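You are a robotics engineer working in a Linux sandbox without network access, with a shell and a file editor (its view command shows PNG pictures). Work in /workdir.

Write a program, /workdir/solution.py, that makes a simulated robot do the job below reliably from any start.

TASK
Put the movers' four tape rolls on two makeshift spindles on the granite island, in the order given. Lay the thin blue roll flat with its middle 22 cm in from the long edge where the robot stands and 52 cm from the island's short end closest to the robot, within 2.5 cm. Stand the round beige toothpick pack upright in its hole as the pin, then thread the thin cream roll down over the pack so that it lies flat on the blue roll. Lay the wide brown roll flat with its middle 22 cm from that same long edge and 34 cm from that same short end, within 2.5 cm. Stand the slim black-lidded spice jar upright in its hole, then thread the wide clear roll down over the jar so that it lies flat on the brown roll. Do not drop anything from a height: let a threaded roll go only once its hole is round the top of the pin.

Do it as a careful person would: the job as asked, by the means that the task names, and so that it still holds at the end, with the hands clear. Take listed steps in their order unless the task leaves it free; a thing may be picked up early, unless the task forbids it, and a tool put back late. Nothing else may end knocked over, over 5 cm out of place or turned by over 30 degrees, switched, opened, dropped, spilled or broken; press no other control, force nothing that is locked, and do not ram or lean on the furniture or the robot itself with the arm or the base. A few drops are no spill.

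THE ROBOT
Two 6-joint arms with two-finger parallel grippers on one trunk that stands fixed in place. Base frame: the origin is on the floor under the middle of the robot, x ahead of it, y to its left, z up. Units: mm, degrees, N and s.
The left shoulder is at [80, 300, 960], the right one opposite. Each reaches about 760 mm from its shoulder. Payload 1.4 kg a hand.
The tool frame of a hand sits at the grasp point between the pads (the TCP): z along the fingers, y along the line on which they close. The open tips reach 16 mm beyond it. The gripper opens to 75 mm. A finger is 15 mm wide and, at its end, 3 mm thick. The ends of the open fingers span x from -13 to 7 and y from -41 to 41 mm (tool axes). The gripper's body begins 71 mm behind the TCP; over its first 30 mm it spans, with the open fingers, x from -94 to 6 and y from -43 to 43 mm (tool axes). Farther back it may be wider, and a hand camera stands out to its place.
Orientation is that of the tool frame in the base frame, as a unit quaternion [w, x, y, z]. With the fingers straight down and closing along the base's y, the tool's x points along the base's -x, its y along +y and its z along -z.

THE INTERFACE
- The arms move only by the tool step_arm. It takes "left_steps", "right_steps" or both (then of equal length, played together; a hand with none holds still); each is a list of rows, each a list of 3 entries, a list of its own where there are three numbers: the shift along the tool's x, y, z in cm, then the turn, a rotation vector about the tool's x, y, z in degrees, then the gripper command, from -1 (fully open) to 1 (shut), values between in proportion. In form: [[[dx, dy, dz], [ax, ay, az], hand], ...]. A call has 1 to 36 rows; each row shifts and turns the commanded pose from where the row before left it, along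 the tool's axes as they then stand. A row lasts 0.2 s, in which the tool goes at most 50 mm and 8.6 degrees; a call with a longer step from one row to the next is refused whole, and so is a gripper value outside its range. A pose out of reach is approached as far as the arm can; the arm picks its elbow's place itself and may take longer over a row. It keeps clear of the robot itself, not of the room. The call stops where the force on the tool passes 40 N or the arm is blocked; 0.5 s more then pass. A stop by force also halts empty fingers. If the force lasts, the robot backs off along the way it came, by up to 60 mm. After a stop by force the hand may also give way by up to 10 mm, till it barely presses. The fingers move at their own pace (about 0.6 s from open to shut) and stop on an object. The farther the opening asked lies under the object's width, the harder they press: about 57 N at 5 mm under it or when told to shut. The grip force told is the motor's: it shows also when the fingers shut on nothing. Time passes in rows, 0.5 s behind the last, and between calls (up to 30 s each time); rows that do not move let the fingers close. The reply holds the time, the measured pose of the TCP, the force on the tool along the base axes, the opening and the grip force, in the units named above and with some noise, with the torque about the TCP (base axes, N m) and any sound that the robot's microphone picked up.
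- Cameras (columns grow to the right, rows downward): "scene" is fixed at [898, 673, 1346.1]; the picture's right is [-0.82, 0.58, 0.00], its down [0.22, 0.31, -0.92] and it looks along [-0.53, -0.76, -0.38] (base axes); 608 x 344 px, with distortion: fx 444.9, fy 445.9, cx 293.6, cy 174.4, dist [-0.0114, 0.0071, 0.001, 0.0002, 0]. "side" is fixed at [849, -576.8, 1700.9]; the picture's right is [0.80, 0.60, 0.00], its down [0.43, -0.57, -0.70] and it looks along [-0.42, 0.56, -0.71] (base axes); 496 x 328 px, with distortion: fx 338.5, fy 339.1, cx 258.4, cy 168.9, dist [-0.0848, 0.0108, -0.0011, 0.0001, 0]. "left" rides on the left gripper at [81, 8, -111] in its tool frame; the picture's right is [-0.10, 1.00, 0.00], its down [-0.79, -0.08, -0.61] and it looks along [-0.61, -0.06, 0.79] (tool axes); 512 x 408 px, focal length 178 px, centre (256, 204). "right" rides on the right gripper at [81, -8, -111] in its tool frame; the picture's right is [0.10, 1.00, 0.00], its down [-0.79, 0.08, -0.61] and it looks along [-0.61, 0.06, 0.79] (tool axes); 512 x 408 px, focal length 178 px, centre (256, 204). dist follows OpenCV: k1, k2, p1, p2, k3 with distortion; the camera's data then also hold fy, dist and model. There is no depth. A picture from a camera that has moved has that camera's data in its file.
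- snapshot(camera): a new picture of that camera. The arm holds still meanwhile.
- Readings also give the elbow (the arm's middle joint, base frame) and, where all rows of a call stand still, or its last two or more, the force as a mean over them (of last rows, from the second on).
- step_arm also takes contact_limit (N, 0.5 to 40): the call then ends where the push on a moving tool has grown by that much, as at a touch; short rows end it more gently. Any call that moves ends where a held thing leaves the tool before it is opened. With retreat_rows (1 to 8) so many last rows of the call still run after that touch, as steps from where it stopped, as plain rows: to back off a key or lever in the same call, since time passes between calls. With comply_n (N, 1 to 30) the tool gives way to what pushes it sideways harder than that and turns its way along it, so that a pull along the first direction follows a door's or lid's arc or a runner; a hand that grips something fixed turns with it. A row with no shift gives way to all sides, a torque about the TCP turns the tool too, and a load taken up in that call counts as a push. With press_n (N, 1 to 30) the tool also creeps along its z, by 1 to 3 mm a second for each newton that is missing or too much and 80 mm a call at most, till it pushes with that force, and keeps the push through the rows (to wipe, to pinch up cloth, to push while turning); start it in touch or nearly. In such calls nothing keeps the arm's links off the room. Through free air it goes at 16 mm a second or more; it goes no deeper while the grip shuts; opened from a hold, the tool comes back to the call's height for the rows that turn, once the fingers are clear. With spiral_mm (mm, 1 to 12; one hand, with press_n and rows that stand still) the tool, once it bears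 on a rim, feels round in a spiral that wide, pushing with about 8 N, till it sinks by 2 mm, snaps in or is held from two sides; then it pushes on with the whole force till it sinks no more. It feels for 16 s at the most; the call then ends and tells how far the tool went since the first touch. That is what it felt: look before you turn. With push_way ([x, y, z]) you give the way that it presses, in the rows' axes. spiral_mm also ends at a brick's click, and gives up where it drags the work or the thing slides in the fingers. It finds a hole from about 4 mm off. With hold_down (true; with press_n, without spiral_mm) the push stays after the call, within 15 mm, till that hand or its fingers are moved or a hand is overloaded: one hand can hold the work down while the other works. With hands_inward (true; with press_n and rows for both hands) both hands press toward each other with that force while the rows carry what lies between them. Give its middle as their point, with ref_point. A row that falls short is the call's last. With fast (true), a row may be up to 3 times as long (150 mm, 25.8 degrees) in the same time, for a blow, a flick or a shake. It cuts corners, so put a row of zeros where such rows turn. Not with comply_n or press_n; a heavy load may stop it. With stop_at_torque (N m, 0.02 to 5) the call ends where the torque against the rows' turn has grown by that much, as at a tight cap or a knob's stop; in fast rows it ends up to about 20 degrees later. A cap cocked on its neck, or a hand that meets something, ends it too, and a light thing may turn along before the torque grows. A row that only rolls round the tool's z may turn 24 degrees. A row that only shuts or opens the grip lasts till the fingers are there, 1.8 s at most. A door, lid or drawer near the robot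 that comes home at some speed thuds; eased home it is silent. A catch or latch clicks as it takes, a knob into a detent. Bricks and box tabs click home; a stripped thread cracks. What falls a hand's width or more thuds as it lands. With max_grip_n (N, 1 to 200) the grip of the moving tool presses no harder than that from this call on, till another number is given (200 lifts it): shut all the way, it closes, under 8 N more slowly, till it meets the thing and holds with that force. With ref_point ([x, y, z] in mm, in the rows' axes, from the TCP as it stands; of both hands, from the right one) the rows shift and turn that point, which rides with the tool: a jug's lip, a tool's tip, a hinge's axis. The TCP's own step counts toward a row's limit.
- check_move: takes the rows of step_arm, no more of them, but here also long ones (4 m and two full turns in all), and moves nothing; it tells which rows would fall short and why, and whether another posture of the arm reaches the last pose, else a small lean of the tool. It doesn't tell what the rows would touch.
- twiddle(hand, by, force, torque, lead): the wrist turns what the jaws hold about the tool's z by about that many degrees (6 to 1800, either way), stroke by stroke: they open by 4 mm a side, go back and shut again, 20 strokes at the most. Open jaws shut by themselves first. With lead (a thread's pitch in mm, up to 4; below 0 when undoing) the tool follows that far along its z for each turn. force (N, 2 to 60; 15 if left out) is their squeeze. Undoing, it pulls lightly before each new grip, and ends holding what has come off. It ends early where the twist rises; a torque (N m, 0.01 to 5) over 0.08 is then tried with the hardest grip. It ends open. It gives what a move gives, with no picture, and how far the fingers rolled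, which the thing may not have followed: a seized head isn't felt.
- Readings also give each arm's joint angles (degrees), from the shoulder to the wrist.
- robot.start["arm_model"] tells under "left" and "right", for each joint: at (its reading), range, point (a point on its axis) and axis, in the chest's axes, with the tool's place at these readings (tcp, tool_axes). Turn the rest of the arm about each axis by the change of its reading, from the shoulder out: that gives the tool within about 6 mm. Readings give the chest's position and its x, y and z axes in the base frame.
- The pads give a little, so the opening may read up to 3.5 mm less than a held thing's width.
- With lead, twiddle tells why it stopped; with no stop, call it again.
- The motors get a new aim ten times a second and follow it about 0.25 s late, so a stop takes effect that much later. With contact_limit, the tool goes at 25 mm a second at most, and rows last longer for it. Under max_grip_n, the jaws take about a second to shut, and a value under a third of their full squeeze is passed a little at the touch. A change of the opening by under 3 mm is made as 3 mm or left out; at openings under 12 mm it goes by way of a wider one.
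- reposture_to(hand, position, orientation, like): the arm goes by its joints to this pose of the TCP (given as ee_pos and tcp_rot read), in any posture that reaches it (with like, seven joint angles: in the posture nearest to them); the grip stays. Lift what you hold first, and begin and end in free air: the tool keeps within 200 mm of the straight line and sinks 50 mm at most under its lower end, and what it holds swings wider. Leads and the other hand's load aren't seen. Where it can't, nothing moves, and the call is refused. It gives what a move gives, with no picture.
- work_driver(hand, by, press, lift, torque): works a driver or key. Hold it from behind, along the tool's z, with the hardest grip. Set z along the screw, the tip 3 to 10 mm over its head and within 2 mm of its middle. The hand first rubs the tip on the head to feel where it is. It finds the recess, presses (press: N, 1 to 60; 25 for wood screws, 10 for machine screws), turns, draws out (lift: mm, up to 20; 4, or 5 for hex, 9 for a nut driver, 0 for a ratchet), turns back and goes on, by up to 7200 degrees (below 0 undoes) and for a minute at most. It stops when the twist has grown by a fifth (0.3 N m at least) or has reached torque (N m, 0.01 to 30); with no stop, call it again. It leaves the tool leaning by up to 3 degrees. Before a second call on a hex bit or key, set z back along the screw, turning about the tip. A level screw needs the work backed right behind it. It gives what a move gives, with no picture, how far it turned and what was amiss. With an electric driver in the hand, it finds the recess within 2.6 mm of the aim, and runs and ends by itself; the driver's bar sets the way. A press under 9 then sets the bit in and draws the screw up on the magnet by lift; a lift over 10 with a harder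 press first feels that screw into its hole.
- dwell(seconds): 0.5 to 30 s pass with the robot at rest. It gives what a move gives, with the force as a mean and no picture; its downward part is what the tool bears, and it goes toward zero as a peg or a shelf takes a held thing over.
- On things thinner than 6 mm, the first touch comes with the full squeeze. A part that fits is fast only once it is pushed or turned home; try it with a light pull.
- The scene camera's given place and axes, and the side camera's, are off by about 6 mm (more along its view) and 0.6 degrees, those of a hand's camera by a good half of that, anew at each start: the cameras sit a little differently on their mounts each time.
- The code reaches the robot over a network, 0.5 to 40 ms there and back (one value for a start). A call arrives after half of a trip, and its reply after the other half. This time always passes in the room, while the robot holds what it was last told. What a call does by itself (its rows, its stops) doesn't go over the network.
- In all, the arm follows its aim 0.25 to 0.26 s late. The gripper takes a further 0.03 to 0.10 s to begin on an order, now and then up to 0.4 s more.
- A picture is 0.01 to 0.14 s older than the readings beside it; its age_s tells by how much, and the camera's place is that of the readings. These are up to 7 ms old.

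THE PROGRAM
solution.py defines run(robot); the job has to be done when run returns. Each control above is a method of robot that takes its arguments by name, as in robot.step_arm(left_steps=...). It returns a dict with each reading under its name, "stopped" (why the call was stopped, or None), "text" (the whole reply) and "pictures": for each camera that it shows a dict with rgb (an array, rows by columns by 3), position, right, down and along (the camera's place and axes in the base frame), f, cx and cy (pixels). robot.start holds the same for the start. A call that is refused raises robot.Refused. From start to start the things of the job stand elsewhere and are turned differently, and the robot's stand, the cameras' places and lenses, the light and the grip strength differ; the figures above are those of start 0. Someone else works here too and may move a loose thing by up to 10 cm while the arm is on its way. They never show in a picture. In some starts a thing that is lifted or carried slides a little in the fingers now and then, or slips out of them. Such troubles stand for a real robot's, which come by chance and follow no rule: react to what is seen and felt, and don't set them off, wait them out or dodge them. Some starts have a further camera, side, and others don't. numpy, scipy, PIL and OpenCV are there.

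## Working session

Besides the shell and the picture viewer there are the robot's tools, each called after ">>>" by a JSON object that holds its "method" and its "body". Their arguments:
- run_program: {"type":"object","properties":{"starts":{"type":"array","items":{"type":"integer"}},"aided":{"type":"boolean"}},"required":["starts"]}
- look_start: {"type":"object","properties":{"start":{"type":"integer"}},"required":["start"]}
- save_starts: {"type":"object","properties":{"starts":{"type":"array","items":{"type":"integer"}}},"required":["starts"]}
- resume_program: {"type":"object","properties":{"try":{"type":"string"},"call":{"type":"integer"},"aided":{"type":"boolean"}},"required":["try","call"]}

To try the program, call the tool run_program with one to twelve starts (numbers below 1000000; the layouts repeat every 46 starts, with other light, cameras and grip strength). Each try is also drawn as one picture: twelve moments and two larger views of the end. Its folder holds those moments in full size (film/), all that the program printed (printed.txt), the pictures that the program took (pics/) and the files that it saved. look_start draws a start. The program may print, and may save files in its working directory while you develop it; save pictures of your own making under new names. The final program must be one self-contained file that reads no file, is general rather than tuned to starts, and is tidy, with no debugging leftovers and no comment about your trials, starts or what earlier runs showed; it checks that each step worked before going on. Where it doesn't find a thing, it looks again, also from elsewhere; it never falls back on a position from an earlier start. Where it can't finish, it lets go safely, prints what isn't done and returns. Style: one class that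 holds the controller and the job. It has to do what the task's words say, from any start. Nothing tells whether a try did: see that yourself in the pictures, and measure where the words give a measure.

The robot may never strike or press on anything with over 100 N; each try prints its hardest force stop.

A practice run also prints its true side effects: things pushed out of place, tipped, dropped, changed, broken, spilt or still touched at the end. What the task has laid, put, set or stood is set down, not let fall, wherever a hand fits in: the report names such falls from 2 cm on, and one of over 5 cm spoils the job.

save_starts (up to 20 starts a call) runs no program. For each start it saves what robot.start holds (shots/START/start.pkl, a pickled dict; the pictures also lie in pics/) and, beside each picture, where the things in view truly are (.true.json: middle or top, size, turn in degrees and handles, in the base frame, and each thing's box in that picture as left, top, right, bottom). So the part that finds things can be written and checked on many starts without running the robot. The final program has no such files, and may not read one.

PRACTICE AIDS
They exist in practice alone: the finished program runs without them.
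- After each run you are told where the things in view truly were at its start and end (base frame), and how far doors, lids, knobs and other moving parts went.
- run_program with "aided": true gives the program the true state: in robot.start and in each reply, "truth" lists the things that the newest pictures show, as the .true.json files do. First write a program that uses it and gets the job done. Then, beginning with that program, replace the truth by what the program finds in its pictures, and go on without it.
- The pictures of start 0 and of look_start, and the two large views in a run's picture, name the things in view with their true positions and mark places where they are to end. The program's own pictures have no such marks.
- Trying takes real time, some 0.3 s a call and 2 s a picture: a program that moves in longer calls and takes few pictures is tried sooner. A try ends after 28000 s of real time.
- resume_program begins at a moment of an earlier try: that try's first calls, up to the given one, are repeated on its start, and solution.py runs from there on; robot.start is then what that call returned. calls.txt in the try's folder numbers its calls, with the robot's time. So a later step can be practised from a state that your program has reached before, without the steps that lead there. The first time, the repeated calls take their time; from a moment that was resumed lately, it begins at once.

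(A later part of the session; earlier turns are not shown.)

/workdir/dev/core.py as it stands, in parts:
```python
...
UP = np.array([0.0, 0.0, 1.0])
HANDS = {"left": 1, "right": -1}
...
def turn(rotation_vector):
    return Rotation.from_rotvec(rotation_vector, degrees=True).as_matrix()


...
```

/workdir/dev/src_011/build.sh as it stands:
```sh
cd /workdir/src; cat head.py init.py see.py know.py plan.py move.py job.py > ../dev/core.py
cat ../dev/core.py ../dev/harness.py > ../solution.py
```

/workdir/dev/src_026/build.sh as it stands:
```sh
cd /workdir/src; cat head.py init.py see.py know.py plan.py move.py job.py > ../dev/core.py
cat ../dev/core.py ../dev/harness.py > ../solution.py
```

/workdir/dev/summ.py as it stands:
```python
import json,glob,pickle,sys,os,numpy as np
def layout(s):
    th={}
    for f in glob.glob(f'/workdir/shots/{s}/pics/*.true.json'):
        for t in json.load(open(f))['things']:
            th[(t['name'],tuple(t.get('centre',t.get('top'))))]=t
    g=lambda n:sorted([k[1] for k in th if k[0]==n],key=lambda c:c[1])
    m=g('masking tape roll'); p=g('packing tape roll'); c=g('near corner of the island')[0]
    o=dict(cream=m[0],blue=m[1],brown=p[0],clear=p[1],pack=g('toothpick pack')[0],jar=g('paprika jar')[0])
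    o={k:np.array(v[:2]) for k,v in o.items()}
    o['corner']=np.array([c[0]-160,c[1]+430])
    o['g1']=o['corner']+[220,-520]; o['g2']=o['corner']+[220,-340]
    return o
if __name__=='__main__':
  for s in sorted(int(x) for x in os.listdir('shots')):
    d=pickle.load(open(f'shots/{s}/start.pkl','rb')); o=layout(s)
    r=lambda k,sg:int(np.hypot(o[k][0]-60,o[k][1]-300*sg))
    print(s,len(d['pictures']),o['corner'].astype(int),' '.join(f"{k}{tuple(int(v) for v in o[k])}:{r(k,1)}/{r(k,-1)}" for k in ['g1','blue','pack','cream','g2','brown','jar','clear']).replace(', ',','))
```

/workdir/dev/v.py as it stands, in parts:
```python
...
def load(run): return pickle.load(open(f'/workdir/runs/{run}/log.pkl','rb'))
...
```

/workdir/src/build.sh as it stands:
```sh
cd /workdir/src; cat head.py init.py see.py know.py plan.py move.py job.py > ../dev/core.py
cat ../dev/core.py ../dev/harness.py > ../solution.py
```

```bash
cd /workdir/src; cat move.py job.py
```

```text
    # ---- Moving

    def move(self, hand, aims=(), pace=30, rest=0, **options):
        """Commands the hand through the aims; raises RuntimeError if it is stopped or loses its load."""
        arm, path = self.arms[hand], [self.arms[hand].aim]
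        for aim in aims:
            path += list(between(path[-1], aim, pace))
        path = np.array(path + path[-1:] * rest)
        rows = [[(step[:3, 3] / 10).tolist(), twist(step[:3, :3]).tolist(), float(1 - arm.jaws / 37.5)]
                for step in np.linalg.inv(path[:-1]) @ path[1:]]
        lag = np.clip((arm.aim - self.reading(hand))[:3, 3], -20, 20)
        arm.aim, arm.parked = path[-1], arm.parked and not len(aims)
        for first in range(0, len(rows), 36):
            self.now = self.robot.step_arm(**{hand + "_steps": rows[first:first + 36]}, **options)
            short = [float(mm) for mm in re.findall(r"short by ([\d.]+) mm", self.now["text"])]
            trouble = self.now["stopped"] or max(short, default=0) > 2 and f"the {hand} arm cannot get there"
            if trouble or short:
                tool, arm.astray = self.reading(hand), True
                arm.aim = frame(tool[:3, 3] + lag if trouble else arm.aim[:3, 3], tool[:3, :3])
            for name in list(self.held):
                if self.now[self.held[name] + "_grip_width"] < 6:
                    self.lose(name)
                    trouble = f"the {name} has slipped out of the fingers"
            if trouble:
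                raise RuntimeError(trouble)

    def lose(self, name):
        foot = self.pose(name)[:3]
        del self.held[name]
        self.stand(name, np.r_[foot[:2], TOP], 20)
        self.unsure.add(name)

    def come_to_rest(self, hand):
        """A joint that sticks may break free late, so this waits till the readings stand still."""
        for _ in range(4):
            before = self.reading(hand)
            self.move(hand, rest=1)
            if abs(self.reading(hand) - before).max() < 1.5:
                break

    def set_jaws(self, hand, width, **options):
        self.arms[hand].jaws = min(width, 75)
        self.move(hand, rest=3, **options)

    def reachable(self, hand, aim, point=np.zeros(3)):
        """The nearest aim that leaves the elbow a little bent: drawn back, or tilted up about a point of the load."""
        backs, tilts = np.reshape(np.mgrid[0:60, 0:13 if point.any() else 1], (2, -1, 1))
        tilted = aim @ frame(point, turn(tilts * [0, -1, 0])) @ frame(-point)
        aims = frame(-backs * self.outward(hand, aim[:3, 3])) @ tilted
        return aims[np.argmin((backs + 2.5 * tilts)[:, 0] + 100 * np.maximum(SPARE - self.margins(hand, aims)[0], 0))]

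    def travel(self, hand, goal):
        """Goes round the things to a goal in free air; there it sets the aim anew if a stop has blurred it."""
        arm = self.arms[hand]
        sag = np.clip(arm.aim[2, 3] - self.reading(hand)[2, 3], 12, 30)
        aims = [self.reachable(hand, frame(sag * UP) @ self.aims(hand, tool)) for tool in self.route(hand, goal)]
        self.move(hand, aims, 20 if self.held else 30)
        if arm.astray:
            quaternion = np.roll(Rotation.from_matrix(arm.aim[:3, :3]).as_quat(), 1)
            with contextlib.suppress(self.robot.Refused):
                self.now = self.robot.reposture_to(hand=hand, position=arm.aim[:3, 3].tolist(),
                                                   orientation=quaternion.tolist(), like=self.now[hand + "_joint angles"])
                arm.astray = False

    def steer(self, hand, goal, point=np.zeros(3), stride=14):
        """Leads a point of the tool straight to where the goal has it, making up for sag and friction.

        Upright corrections are halved where the arm overshoots, and grow where it sticks.
        """
        arm, where = self.arms[hand], lambda tool: tool[:3, :3] @ point + tool[:3, 3]
        start, end = where(self.tool(hand)), where(goal)
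        count, gain, last = 1 + int(np.linalg.norm(end - start) / stride), 0.7, 0
        for index in range(count + 6):
            tool, lag = self.tool(hand), (arm.aim - self.reading(hand))[:3, 3]
            miss = start + (end - start) * min(index / count, 1) - where(tool)
            level = abs(miss[2]) < 2
            if index >= count and not level:
                gain = gain / 2 if miss[2] * last < 0 else min(1.5 * gain, 1.1) if abs(miss[2] - last) < 1 else gain
            shift = miss * [1, 1, 0 if level else gain] + (end - start) / count * (index < count)
            shift, last = unit(shift) * min(np.linalg.norm(shift), 1.5 * stride), miss[2]
            swing = twist(goal[:3, :3] @ tool[:3, :3].T)
            swing *= 0.7 * (np.linalg.norm(swing) > 1.5)
            aim = self.reachable(hand, frame(where(arm.aim) + shift, turn(swing)) @ frame(-where(arm.aim)) @ arm.aim, point)
            arrived = index >= count and level and np.linalg.norm(where(aim) - where(arm.aim)) < 1.6
            if arrived or (lag[2] < -20 and shift[2] <= 0) or (np.linalg.norm(lag) > 40 and shift @ lag > 0):
                break
            self.move(hand, [aim], 10, rest=1)

    def rise(self, hand, height):
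        self.steer(hand, self.backed(self.tool(hand), height), stride=25)

    def go_to_lookout(self, hand, index=0):
        place, heading, tilt = LOOKOUTS[index]
        if index or not self.arms[hand].parked:
            self.travel(hand, frame(np.multiply(place, [1, HANDS[hand], 1]), facing(HANDS[hand] * heading, tilt)))
            self.arms[hand].parked = index == 0

    def park(self, but=None):
        for hand in HANDS:
            if hand != but:
                self.go_to_lookout(hand)

    # ---- The job

    def picture(self, camera):
        if camera in HANDS:
            self.come_to_rest(camera)
        return self.robot.snapshot(camera=camera)["pictures"][camera]

    def look(self, camera, wanted=(), edges=False):
        seen = self.study(self.develop(camera, self.picture(camera)), wanted, edges)
        self.unsure -= seen
        return seen

    def begin(self):
        """Takes stock of the room, brings the hands over the top and finds how their cameras sit."""
        for camera in self.fixed:
            self.unsure -= self.study(self.develop(camera, self.robot.start["pictures"][camera]), THINGS, True)
        for hand, arm in self.arms.items():
            raised = frame(max(1020 - arm.aim[2, 3], 0) * UP) @ arm.aim
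            self.move(hand, [raised, raised @ frame(np.zeros(3), turn([0, -14, 0]))])
        self.park()
        for hand in HANDS:
            picture = self.picture(hand)
            self.calibrate(self.develop(hand, picture))
            self.unsure -= self.study(self.develop(hand, picture), THINGS, True)

    def survey(self):
        """Looks from one place after another till every thing and edge is found, first nearby and then anywhere."""
        views = [(camera, None) for camera in self.fixed]
        views += [(hand, index) for index in range(len(LOOKOUTS)) for hand in HANDS]
        for _ in range(2):
            for camera, lookout in views:
                if not self.unsure and self.found >= set(EDGES):
                    return
                self.park(but=camera)
                if camera in HANDS:
                    self.go_to_lookout(camera, lookout)
                self.look(camera, [name for name in THINGS if name in self.unsure], True)
            self.found -= self.unsure
        if self.unsure or not self.found >= set(EDGES):
            raise LookupError("not found: " + ", ".join({*THINGS, *EDGES} - self.found))

    def goal(self, name):
        """Where a thing's foot belongs."""
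        if name in SITES:
            return carried(self.island(self.state), np.r_[SITES[name], 0, UP])[:3]
        return np.r_[self.pose(STEPS[name].hosts[-1])[:2], TOP + STEPS[name].level]

    def done(self, name):
        hosts = STEPS[name].hosts
        if not self.found >= {name, *hosts, *EDGES} or name in self.held or name in self.unsure:
            return False
        if hosts:
            inner, outer = sorted((THINGS[name], THINGS[hosts[-1]]), key=lambda shape: shape.hole)
            play = outer.hole - inner.radius + 7
        else:
            play = 22 if any(self.done(pin) for pin in STEPS if STEPS[pin].hosts == (name,)) else 12
        miss, axis = np.split(self.pose(name) - np.r_[self.goal(name), 0, 0, 0], 2)
        return np.hypot(*miss[:2]) < play and abs(miss[2]) < 9 and unit(axis)[2] > np.cos(np.radians(10))

    def sight(self, hand, name):
        """Makes sure by a picture that the thing is still where the hand is going."""
        expected = self.pose(name)[:3]
        if name not in self.look(hand, [name]):
            self.unsure.add(name)
            raise RuntimeError(f"the {name} is not in sight")
        if np.linalg.norm(self.pose(name)[:3] - expected) > 20:
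            raise RuntimeError(f"the {name} is not where it was")

    def close_in(self, plan):
        """Brings the open fingers round the thing; gives how far their tips get past where they are to grip."""
        name, hand = plan.name, plan.hand
        axes = np.array([np.cross(plan.stance[:3, 1], UP), plan.stance[:3, 1], UP])
        for _ in range(4):
            self.steer(hand, self.stance(plan))
            self.sight(hand, name)
            ahead, aside, above = axes @ (self.tool(hand) - self.stance(plan))[:3, 3]
            spent = self.margins(hand, self.arms[hand].aim)[0] < SPARE + 2
            if (spent or abs(ahead) < 5) and abs(aside) < 3 and abs(above) < 3.5:
                break
        past = ahead + 16 * axes[0] @ plan.stance[:3, 2]
        if abs(aside) > 8 or above > 7 or past < -15:
            raise RuntimeError(f"the fingers do not get round the {name}")
        return past

    def pick(self, plan):
        """Takes hold of the thing; tells whether the hold is good enough to carry it."""
        name, hand, shape = plan.name, plan.hand, THINGS[plan.name]
        far, near = ((75, 50), (35, 0)) if shape.hole else ((70, 110), (15, 55))
        self.park(but=hand)
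        self.arms[hand].jaws = 46 if shape.hole else 75
        self.travel(hand, self.stance(plan, *far))
        self.sight(hand, name)
        plan = self.plan(name, plan.target, plan.step, [hand])
        if plan.cost >= IMPOSSIBLE:
            raise RuntimeError(f"the {hand} hand has no way to the {name}")
        self.travel(hand, self.stance(plan, *near))
        self.steer(hand, self.stance(plan, *near))
        self.sight(hand, name)
        past = self.close_in(plan)
        self.set_jaws(hand, 0, max_grip_n=30 if name == "pack" else 200)
        wall = shape.radius - shape.hole
        least, most = (wall - 5, wall + 11) if shape.hole else (wall, 2 * wall + 4)
        if not least < self.now[hand + "_grip_width"] < most:
            self.unsure.add(name)
            raise RuntimeError(f"the fingers have not caught the {name}")
        self.grabbed(name, hand)
        return shape.hole or (past > 8 and self.grip(name)[2, 3] < shape.height - 3)

    def draw_in(self, name):
        """Brings a pin that only the fingertips hold nearer, just off the top, to be taken anew."""
        hand = self.held[name]
        self.steer(hand, self.backed(self.tool(hand), 10, 5))
        self.steer(hand, self.backed(self.tool(hand), 0, 45))
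        self.look(hand, [name])
        self.rise(hand, TOP - self.pose(name)[2])
        self.release(name, ASIDE)

    def carry(self, plan):
        if not self.pick(plan):
            return self.draw_in(plan.name)
        self.rise(plan.hand, 35)
        self.look(plan.hand, [plan.name])
        self.put(plan.name, plan.step, plan.target)

    def check_place(self, name, step, target):
        """Makes sure that the held thing's place is as planned, and gives the heading to put it there with."""
        turns, costs = self.stances(self.held[name], name, self.grip(name)[None], target, step)
        if not all(map(self.done, step.hosts)) or (step.hosts and np.linalg.norm(self.goal(name) - target) > 25):
            raise RuntimeError(f"the place for the {name} is not as it was")
        if costs[0] >= IMPOSSIBLE:
            raise RuntimeError(f"the {name} cannot be put down as it is held")
        return turns[0]

    def put(self, name, step, target):
        """Brings the held thing over its place, lines it up by pictures, lowers it and lets go."""
        hand, heading = self.held[name], self.check_place(name, step, target)
        in_hand = lambda: self.state[self.part[name]][:3]
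        bias = heading[:, 1] * np.sign(self.grip(name)[1, 3]) * (3 if step.level else 0)
        place = lambda: (self.goal(name) if step is STEPS[name] else target) + bias
        stance = lambda height: frame(place() + height * UP, heading) @ self.grip(name)
        self.travel(hand, stance(step.rise + 8))
        looks = (self.look(camera, step.hosts[:1]) for camera in (hand, *self.fixed))
        if not any(seen & set(step.hosts) or not step.hosts for seen in looks):
            self.unsure |= set(step.hosts)
        for attempt in range(5):
            self.check_place(name, step, target)
            self.steer(hand, stance(step.rise), in_hand())
            seen = self.look(hand, [name])
            if name in seen and np.hypot(*(self.pose(name)[:2] - place()[:2])) < 2.6 + 0.6 * attempt:
                break
        else:
            raise RuntimeError(f"the {name} does not line up")
        for _ in range(3):
            self.steer(hand, stance(step.fall), in_hand(), 9)
            self.look(hand)
            miss = self.pose(name)[:3] - place() - step.fall * UP
            if miss[2] < 5 and np.hypot(*miss[:2]) < 6:
                break
        if miss[2] > 10:
            raise RuntimeError(f"the {name} does not go down")
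        self.release(name, step)

    def release(self, name, step):
        """Opens the fingers, draws them out and sees how the thing lies."""
        foot, hand = np.r_[self.pose(name)[:2], TOP + step.level], self.held.pop(name)
        self.assume(name, np.r_[foot, UP], [5, 5, 5, 0.07, 0.07, 0])
        self.unsure.add(name)
        self.set_jaws(hand, self.now[hand + "_grip_width"] + (7 if step.level else 14 if THINGS[name].hole else 25))
        self.rise(hand, 40)
        self.travel(hand, self.backed(self.tool(hand), 20, 45))
        if name in self.look(hand, [name]) and self.done(name):
            self.stand(name, np.r_[self.pose(name)[:2], foot[2]], 2.5)

    def recover(self):
        """Gets the hands clear after a setback, and sets a held thing aside."""
        for hand, arm in self.arms.items():
            if not arm.parked:
                if hand not in self.held.values() and arm.jaws == 0:
                    self.set_jaws(hand, self.now[hand + "_grip_width"] + 20)
                arm.astray = True
                self.rise(hand, np.clip(TOP + 140 - self.tool(hand)[2, 3], 0, 50))
        for name, hand in list(self.held.items()):
            self.look(hand, [name])
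            cost = lambda spot: (self.stances(hand, name, self.grip(name)[None], spot, ASIDE)[1][0]
                                 + 0.1 * np.linalg.norm(spot - self.pose(name)[:3]))
            self.put(name, ASIDE, min(self.spare_spots(name), key=cost))

    def work(self):
        """Carries things till every step holds, also after a last look with the hands clear."""
        checked, troubled = False, False
        for _ in range(30):
            try:
                if troubled:
                    self.recover()
                troubled = False
                self.survey()
                name = next((name for name in STEPS if not self.done(name)), None)
                if name:
                    checked = False
                    self.carry(self.choose(name))
                elif checked:
                    return self.park()
                else:
                    checked, self.unsure = True, {name for name in THINGS if THINGS[name].hole}
            except RuntimeError as trouble:
                print("Setback:", trouble)
                troubled = True
                self.setbacks.append(str(trouble))
                if self.setbacks.count(str(trouble)) > 4:
                    raise

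    def let_go(self):
        """Lowers whatever is still held till it touches, and takes the hands away."""
        for name, hand in list(self.held.items()):
            with contextlib.suppress(RuntimeError):
                down = frame((TOP - 5 - self.pose(name)[2]) * UP) @ self.arms[hand].aim
                self.move(hand, [self.reachable(hand, down)], 5, contact_limit=15)
            if name in self.held:
                self.release(name, ASIDE)
        self.park()

    def run(self):
        for phase in (self.begin, self.work, self.let_go):
            try:
                phase()
            except (RuntimeError, LookupError, self.robot.Refused) as trouble:
                print("Stopped:", trouble)
        left = [step.task for name, step in STEPS.items() if not self.done(name)]
        print("Not done: " + "; ".join(left) if left else "Both spindles are done.")


def run(robot):
    Job(robot).run()
```

```bash
cd /workdir/dev; cat harness.py ed.py p1.py p2.py; ls ../runs | tail -40
```

```text
class Dev(Job):
    def __init__(s, robot):
        s.log, s.txt, s.tag = [], '', ''
        super().__init__(robot)
    def note(s, v, n, si, good):
        s.txt += f" {n}:" + (f"{si.colours:.2f}/{si.edges:.2f}/{getattr(si,'surprise',-1):.0f}{'' if good else '!'}" if si else '-')
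    def picture(s, camera):
        p = super().picture(camera); s.last = dict(p); s.truth = s.robot.truth
        return p
    def study(s, view, wanted=(), edges=False):
        import copy, sys
        before = copy.deepcopy({k: v for k, v in vars(s).items() if k not in ('robot', 'log', 'last', 'now', 'truth')})
        s.txt = ''; seen = super().study(view, wanted, edges)
        where = '<'.join(f.name + ':' + str(f.lineno) for f in __import__('traceback').extract_stack()[::-1][1:4] if f.name not in ('look', 'sight', 'work', 'run'))
        err = ''
        if getattr(s, 'truth', None):
            kinds = {'masking tape roll': ['cream', 'blue'], 'packing tape roll': ['brown', 'clear'], 'toothpick pack': ['pack'], 'paprika jar': ['jar']}
            for t in s.truth:
                ks = [k for k in kinds.get(t['name'], []) if k in s.found]
                if ks:
                    d = {k: s.pose(k)[:3] + unit(s.pose(k)[3:]) * THINGS[k].height / 2 - t['centre'] for k in ks}; k = min(d, key=lambda k: np.linalg.norm(d[k]))
                    if k in s.held or k in wanted or np.linalg.norm(d[k]) > 10 or t['tilt'] > 3: err += f" {k}{d[k]}t{t['tilt']}"
        print(f"  #{len(s.log)} look {view.camera} {where} H{s.state[s.part[view.camera]]}{err} |{s.txt.replace(':-','-')}")
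        if hasattr(s, 'last'):
            pic = dict(s.last); pic['rgb'] = cv2.imencode('.png', np.asarray(pic['rgb']))[1]
        else: pic = None
        s.log.append(dict(before=before, now={k: v for k, v in s.now.items() if k != 'pictures'}, pic=pic, cam=view.camera, wanted=list(wanted), edges=edges, where=where, truth=getattr(s, 'truth', None), after=s.state.copy()))
        return seen
    def move(s, hand, *a, **k):
        try: super().move(hand, *a, **k)
        finally: print(s.calls, s.now['clock'], hand, 'aim', s.arms[hand].aim[:3, 3], 'at', s.reading(hand)[:3, 3], s.now[hand + '_joint angles'], s.now[hand + '_ft_force'], s.now[hand + '_grip_width'], file=MOVES)
    def pick(s, p):
        print(f"PICK {p.name} {p.hand} cost {p.cost:.0f} tilt {np.degrees(np.arccos(-p.stance[2,2])):.0f} off {p.stance[:3,3]} at {s.pose(p.name)[:3]} to {p.target} aside {p.step is ASIDE} t={s.now['clock']} call {s.calls}")
        return super().pick(p)
    def close_in(s, p):
        r = super().close_in(p); print('  CLOSE past', round(r, 1), 'plan', p.stance[2, 3].round(1), np.degrees(np.arccos(-p.stance[2,2])).round(), 'true', (s.tool(p.hand)[2, 3] - TOP).round(1), np.degrees(np.arccos(-s.tool(p.hand)[2,2])).round(1)); return r
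    def steer(s, hand, goal, point=np.zeros(3), stride=14):
        c = s.calls; super().steer(hand, goal, point, stride); q = np.r_[point, 1]
        print(f"  steer {s.calls-c} miss{((s.tool(hand)-goal)@q)[:3]} ang {np.linalg.norm(twist(goal[:3,:3].T@s.tool(hand)[:3,:3])):.1f} lag{(s.arms[hand].aim-s.reading(hand))[:3,3]} F{s.now[hand+'_ft_force']} w{s.now[hand+'_grip_width']}")
    def set_jaws(s, hand, width, **k):
        super().set_jaws(hand, width, **k); print('  jaws', round(width), s.now[hand + '_grip_width'], s.now[hand + '_finger_force'])
    def release(s, name, step):
        print('  RELEASE', name, s.pose(name)[:3] - s.goal(name), 'tilt', round(np.degrees(np.arccos(unit(s.pose(name)[3:])[2])), 1))
        super().release(name, step); print('  LIES', name, s.pose(name)[:3] - s.goal(name), s.done(name))
    @property
    def calls(s): return s.robot.calls


class Counter:
    def __init__(s, robot): s.r, s.calls, s.start, s.Refused = robot, 0, robot.start, robot.Refused
    def step_arm(s, **k):
        s.calls += 1; r = s.r.step_arm(**k)
        if r["stopped"] or any("sound" in x or "heard" in x or "out of reach" in x for x in r): print("  REPLY", s.calls, {a: b for a, b in r.items() if a not in ("text", "pictures", "truth") and not a.startswith(("left_", "right_", "chest")) and "allow" not in a})
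        return r
    def reposture_to(s, **k): s.calls += 1; print("  resync"); return s.r.reposture_to(**k)
    def snapshot(s, **k): s.calls += 1; r = s.r.snapshot(**k); s.truth = r.get('truth'); return r


def run(robot):
    import sys, pickle, io
    np.set_printoptions(precision=1, suppress=True, linewidth=200)
    global MOVES; MOVES = open('moves.txt', 'w', buffering=1)
    out = sys.stdout; sys.stdout = open('notes.txt', 'w', buffering=1)
    j = Dev(Counter(robot))
    try: j.run()
    finally:
        print('END', {n: (j.pose(n)[:3]).round().tolist() for n in THINGS}, j.island(j.state)[:2, 3], 'calls', j.calls)
        verdict = ''
        T = robot.snapshot(camera='scene').get('truth') or []
        C = [t['top'] for t in T + (robot.start.get('truth') or []) if 'near corner' in t['name']]
        if C:
            for k, g in (('masking', (60, -90)), ('toothpick', (60, -90)), ('packing', (60, 90)), ('paprika', (60, 90))):
                for t in sorted((t for t in T if k in t['name']), key=lambda t: t['centre'][2]):
                    d = np.subtract(t['centre'], [C[0][0] + g[0], C[0][1] + g[1], TOP]); verdict += f" {k[:4]}({d[0]:.0f},{d[1]:.0f},{d[2]:.0f})" + (f"t{t['tilt']}" if t['tilt'] > 2 else '')
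        print('VERDICT' + verdict)
        sys.stdout = out; pickle.dump(j.log, open('log.pkl', 'wb'))
        print(''.join((l[:24] + '\n' if 'PICK' in l else l) for l in open('notes.txt') if l.startswith(('Setback', 'Stopped', 'Not done', 'Both', '  REPLY', 'VERDICT')) or 'aside True' in l)[-900:])
def sub(f,a,b):
    f='/workdir/src/'+f; s=open(f).read(); assert s.count(a)==1,(f,a,s.count(a)); open(f,'w').write(s.replace(a,b))
def span(f,a,b,new):
    f='/workdir/src/'+f; s=open(f).read(); i=s.index(a); j=s.index(b,i) if b else len(s); open(f,'w').write(s[:i]+new+s[j:])
import sys,time,pickle,numpy as np
from core import *
from summ import layout
np.set_printoptions(precision=0,suppress=True,linewidth=200)
def job(s):
    j=Job(Record(start=pickle.load(open(f'../shots/{s}/start.pkl','rb')))); o=layout(s)
    for n in THINGS: j.stand(n,np.r_[o[n],TOP],1)
    j.assume('long edge',o['corner'][0],1); j.assume('short end',o['corner'][1],1); j.found|=set(EDGES); j.unsure=set()
    return j
def one(s):
    j=job(s); out=f'{s}:'; t=time.time()
    for _ in range(12):
        n=next((n for n in STEPS if not j.done(n)),None)
        if not n: break
        try: p=j.choose(n)
        except RuntimeError as e: out+=' FAIL '+str(e); break
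        out+=f" {p.name}{'*'+str(p.target[:2]) if p.step is ASIDE else ''} {p.hand[0]}{np.degrees(np.arccos(-p.stance[2,2])):.0f}"+(f"z{p.stance[2,3]:.0f}" if p.name in('jar','pack') else '')+f"h{np.degrees(np.arctan2(-p.stance[0,1],p.stance[1,1])-np.arctan2(*j.outward(p.hand,j.pose(p.name)[:3])[1::-1])):.0f}/{p.cost:.0f}"
        j.stand(p.name,p.target,1)
    return out+f' {time.time()-t:.1f}s'
if __name__=='__main__':
    from multiprocessing import Pool
    with Pool(2) as P: print('\n'.join(P.map(one,[int(a) for a in sys.argv[1:]] or range(34),1)))
from p1 import *
for name in ('pack','jar','blue','brown'):
  for hand,y in (('right',-200),('left',250)):
    j=job(17); out=f'{name} {hand}'
    for n in THINGS:
        if n!=name: j.stand(n,np.array([500,-700 if y>0 else 600,TOP]),1)
    for r in range(640,810,10):
        j.stand(name,np.array([60+np.sqrt(r*r-(abs(y)-300)**2),y,TOP]),1); p=j.plan(name,np.array([520,y/2,TOP]),ASIDE,[hand])
        if p.cost>20: out+=f" {r}:"+('X' if p.cost>=1000 else f"t{np.degrees(np.arccos(-p.stance[2,2])):.0f}s{np.hypot(*p.stance[:2,3]):.0f}z{p.stance[2,3]:.0f}/{p.cost:.0f}")
        if p.cost>=1000: break
    print(out)
017_start15
018_start15
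018_start17
018_start23
018_start7
019_start7
020_start7
021_start7
022_start7
023_start15
023_start23
023_start53
023_start61
023_start63
023_start7
024_start46
024_start47
024_start48
024_start50
024_start51
024_start52
024_start53
024_start54
024_start55
024_start56
024_start57
024_start59
025_start53
026_start110
026_start111
026_start112
026_start114
026_start116
026_start117
026_start118
026_start119
026_start120
026_start121
026_start122
026_start123
```

```bash
cd /workdir/dev; export OMP_NUM_THREADS=1; sh ../src/build.sh; python p2.py; python - <<'E'
import pickle,numpy as np
np.set_printoptions(precision=0,suppress=True,linewidth=200)
s=pickle.load(open('../shots/7/start.pkl','rb')); print(np.array(s['arm_model']['left']['range']).T)
from summ import layout
for i in (7,15,17,23): print(i,{k:np.round(v) for k,v in layout(i).items()})
E
cat v.py; ls ../runs/026_start110
```

```text
pack right 700:t64s0z53/24 710:t66s0z53/35 720:t72s0z68/51 730:t72s0z68/64 740:t74s0z67/88 750:t76s0z67/131 760:t76s0z67/198 770:t76s0z67/272 780:X
pack left 700:t64s0z53/24 710:t66s0z53/35 720:t72s0z68/50 730:t72s0z68/64 740:t74s0z67/88 750:t76s0z67/130 760:t76s0z67/197 770:t76s0z67/270 780:X
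jar right 730:t80s0z92/21 740:t80s0z92/30 750:t82s0z92/44 760:t86s0z93/67 770:t86s0z93/121 780:t86s0z93/190 790:t86s0z93/266 800:X
jar left 730:t80s0z92/21 740:t80s0z92/30 750:t82s0z92/44 760:t86s0z93/67 770:t86s0z93/120 780:t86s0z93/189 790:t86s0z93/265 800:X
blue right 660:t53s43z21/23 670:t53s43z21/34 680:t56s43z20/49 690:t56s43z20/73 700:X
blue left 660:t53s43z21/22 670:t53s43z21/34 680:t56s43z20/49 690:t56s43z20/72 700:X
brown right 670:t56s45z41/24 680:t56s45z41/44 690:X
brown left 670:t56s45z41/23 680:t56s45z41/43 690:X
[[-148.  -88.    0.    2.  -88.    2. -118.]
 [ 173.  118.    0.  175.   88.  178.  118.]]
7 {'cream': array([ 614., -304.]), 'blue': array([ 502., -157.]), 'brown': array([598., 192.]), 'clear': array([620., 314.]), 'pack': array([ 700., -116.]), 'jar': array([829., 267.]), 'corner': array([380., 430.]), 'g1': array([600., -90.]), 'g2': array([600.,  90.])}
15 {'cream': array([ 582., -420.]), 'blue': array([ 424., -304.]), 'brown': array([447.,  59.]), 'clear': array([620., 131.]), 'pack': array([ 700., -299.]), 'jar': array([808., 113.]), 'corner': array([380., 230.]), 'g1': array([ 600., -290.]), 'g2': array([ 600., -110.])}
17 {'cream': array([ 601., -283.]), 'blue': array([ 461., -135.]), 'brown': array([535., 116.]), 'clear': array([659., 269.]), 'pack': array([ 736., -160.]), 'jar': array([811., 259.]), 'corner': array([380., 430.]), 'g1': array([600., -90.]), 'g2': array([600.,  90.])}
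23 {'cream': array([ 591., -536.]), 'blue': array([ 456., -428.]), 'brown': array([400.,  10.]), 'clear': array([607.,  59.]), 'pack': array([ 679., -410.]), 'jar': array([762.,  23.]), 'corner': array([330., 180.]), 'g1': array([ 550., -340.]), 'g2': array([ 550., -160.])}
import sys,pickle,numpy as np,cv2
from core import *
from grid import grid
np.set_printoptions(precision=1,suppress=True,linewidth=200)
class J(Job):
    txt=''
    def note(s,v,n,si,good): s.txt+=f" {n}:"+(f"{si.colours:.2f}/{si.edges:.2f}/{getattr(si,'surprise',-1):.0f}{'' if good else '!'}" if si else '-')
def restore(run,e):
    j=J.__new__(J); j.__dict__.update(pickle.loads(pickle.dumps(e['before']))); j.now=e['now']; j.txt=''
    p=dict(e['pic']); p['rgb']=cv2.imdecode(p['rgb'],1); return j,p
def load(run): return pickle.load(open(f'/workdir/runs/{run}/log.pkl','rb'))
def show(j,v,p,scale=1.5):
    im=p['rgb'][:,:,::-1].copy(); im=cv2.resize(im,None,fx=scale,fy=scale,interpolation=cv2.INTER_CUBIC)
    for n in THINGS:
        if n in j.found:
            pts=j.outline(n,j.expected(v,n,j.state),j.poses(v,n))[0]
            for q in (project(v,pts)+.5)*scale: cv2.circle(im,tuple(np.clip(q,-99,9999).astype(int)),1,(0,255,0),-1)
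    return im[::-1,::-1].copy() if v.camera in HANDS else im
if __name__=='__main__':
    L=load(sys.argv[1]); ims=[]
    for i in map(int,sys.argv[2:]):
        e=L[i]; j,p=restore(sys.argv[1],e); v=j.develop(e['cam'],p); seen=j.study(v,e['wanted'],e['edges'])
        print(i,e['where'],j.txt.replace(':-','-'),{n:(j.state[j.part[n]]*[1,1,1,100,100,100],j.pose(n)*[1,1,1,100,100,100]) for n in j.held})
        ims.append(cv2.resize(show(j,v,p),(768,612)))
    cv2.imwrite('/workdir/view/a.png',grid(ims,2,sys.argv[2:]))
calls.txt
film
film.png
log.pkl
moves.txt
notes.txt
pics
printed.txt
solution.py
```

```bash
cd /workdir/dev; export OMP_NUM_THREADS=1; cat > j6.py <<'E'
import sys,glob,pickle,numpy as np
from core import *
import __main__
np.set_printoptions(precision=2,suppress=True,linewidth=200)
rows=[]
for d in sorted(glob.glob('../runs/026_*')):
    f=glob.glob(d+'/**/log.pkl',recursive=True)[0]
    L=pickle.load(open(f,'rb'))
    for hand in HANDS:
        E=[(e['now'][hand+'_joint angles'],e['after'][e['before']['part'][hand]]) for e in L if e['cam']==hand]
        A=np.array([a for a,_ in E]); H=np.array([h for _,h in E])
        if len(A)<12: continue
        out=[]
        for k in (0,1,-1):
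            R=np.array([turn(k*a*UP)@h for a,h in zip(A[:,6],H[:,3:])]); out.append(R[2:,:2].std(0))
        rows.append(np.ravel(out)); print(d[-3:],hand,len(A),'J6 sd',A[:,6].std().round(),H[:,3:].mean(0),np.ravel(out))
print(np.mean(rows,0))
E
python j6.py
```

```text
110 left 25 J6 sd 8.0 [-0.68  1.99 -0.41] [0.28 0.22 0.41 0.21 0.19 0.24]
110 right 25 J6 sd 8.0 [ 0.78 -1.51  0.91] [0.2  0.15 0.2  0.15 0.2  0.16]
111 left 25 J6 sd 9.0 [ 1.54  2.34 -6.98] [0.26 0.27 0.43 0.43 0.23 0.24]
111 right 27 J6 sd 8.0 [ 0.71 -1.41  0.52] [0.29 0.21 0.3  0.19 0.3  0.23]
112 left 26 J6 sd 8.0 [-1.42 -0.75 -0.41] [0.43 0.3  0.46 0.42 0.4  0.19]
112 right 40 J6 sd 8.0 [ 0.3   1.43 -2.63] [0.24 0.22 0.24 0.21 0.28 0.24]
114 left 25 J6 sd 8.0 [ 0.93 -0.13  0.7 ] [0.16 0.2  0.17 0.21 0.16 0.2 ]
114 right 28 J6 sd 8.0 [ 1.05  3.78 -3.09] [0.26 0.12 0.18 0.13 0.4  0.15]
116 left 28 J6 sd 9.0 [-2.34 -2.71  0.22] [0.41 0.3  0.64 0.44 0.33 0.29]
116 right 25 J6 sd 8.0 [ 1.24  5.69 -0.46] [0.42 0.17 0.33 0.16 0.68 0.23]
117 left 25 J6 sd 9.0 [-1.82  3.08 -1.18] [0.31 0.34 0.5  0.46 0.18 0.26]
117 right 27 J6 sd 8.0 [-0.67  2.71  1.83] [0.25 0.11 0.25 0.14 0.29 0.1 ]
118 left 25 J6 sd 8.0 [ 1.67 -0.12 -0.57] [0.16 0.28 0.16 0.29 0.16 0.3 ]
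118 right 25 J6 sd 9.0 [ 1.34 -0.75 -1.57] [0.23 0.16 0.23 0.15 0.24 0.16]
119 left 26 J6 sd 8.0 [0.25 4.35 2.52] [0.32 0.25 0.51 0.27 0.3  0.24]
119 right 25 J6 sd 8.0 [ 1.86  3.38 -1.33] [0.17 0.18 0.18 0.13 0.21 0.24]
120 left 25 J6 sd 8.0 [ 1.4  -3.84  1.37] [0.19 0.26 0.42 0.32 0.17 0.23]
120 right 19 J6 sd 9.0 [ 0.21 -1.74 -0.48] [0.18 0.19 0.14 0.19 0.23 0.18]
121 left 25 J6 sd 9.0 [-1.11 -1.94  4.72] [0.36 0.16 0.48 0.19 0.26 0.14]
121 right 25 J6 sd 8.0 [ 1.47 -2.4  -0.26] [0.26 0.13 0.15 0.13 0.41 0.19]
122 left 25 J6 sd 9.0 [ 1.01  1.37 -0.43] [0.21 0.36 0.31 0.36 0.14 0.38]
122 right 27 J6 sd 8.0 [0.73 2.83 1.68] [0.35 0.18 0.26 0.16 0.47 0.21]
123 left 26 J6 sd 8.0 [ 0.35 -2.83  2.77] [0.21 0.24 0.3  0.24 0.13 0.24]
123 right 25 J6 sd 9.0 [ 0.84 -0.47 -1.94] [0.32 0.17 0.3  0.19 0.33 0.17]
[0.27 0.22 0.31 0.24 0.28 0.22]
```

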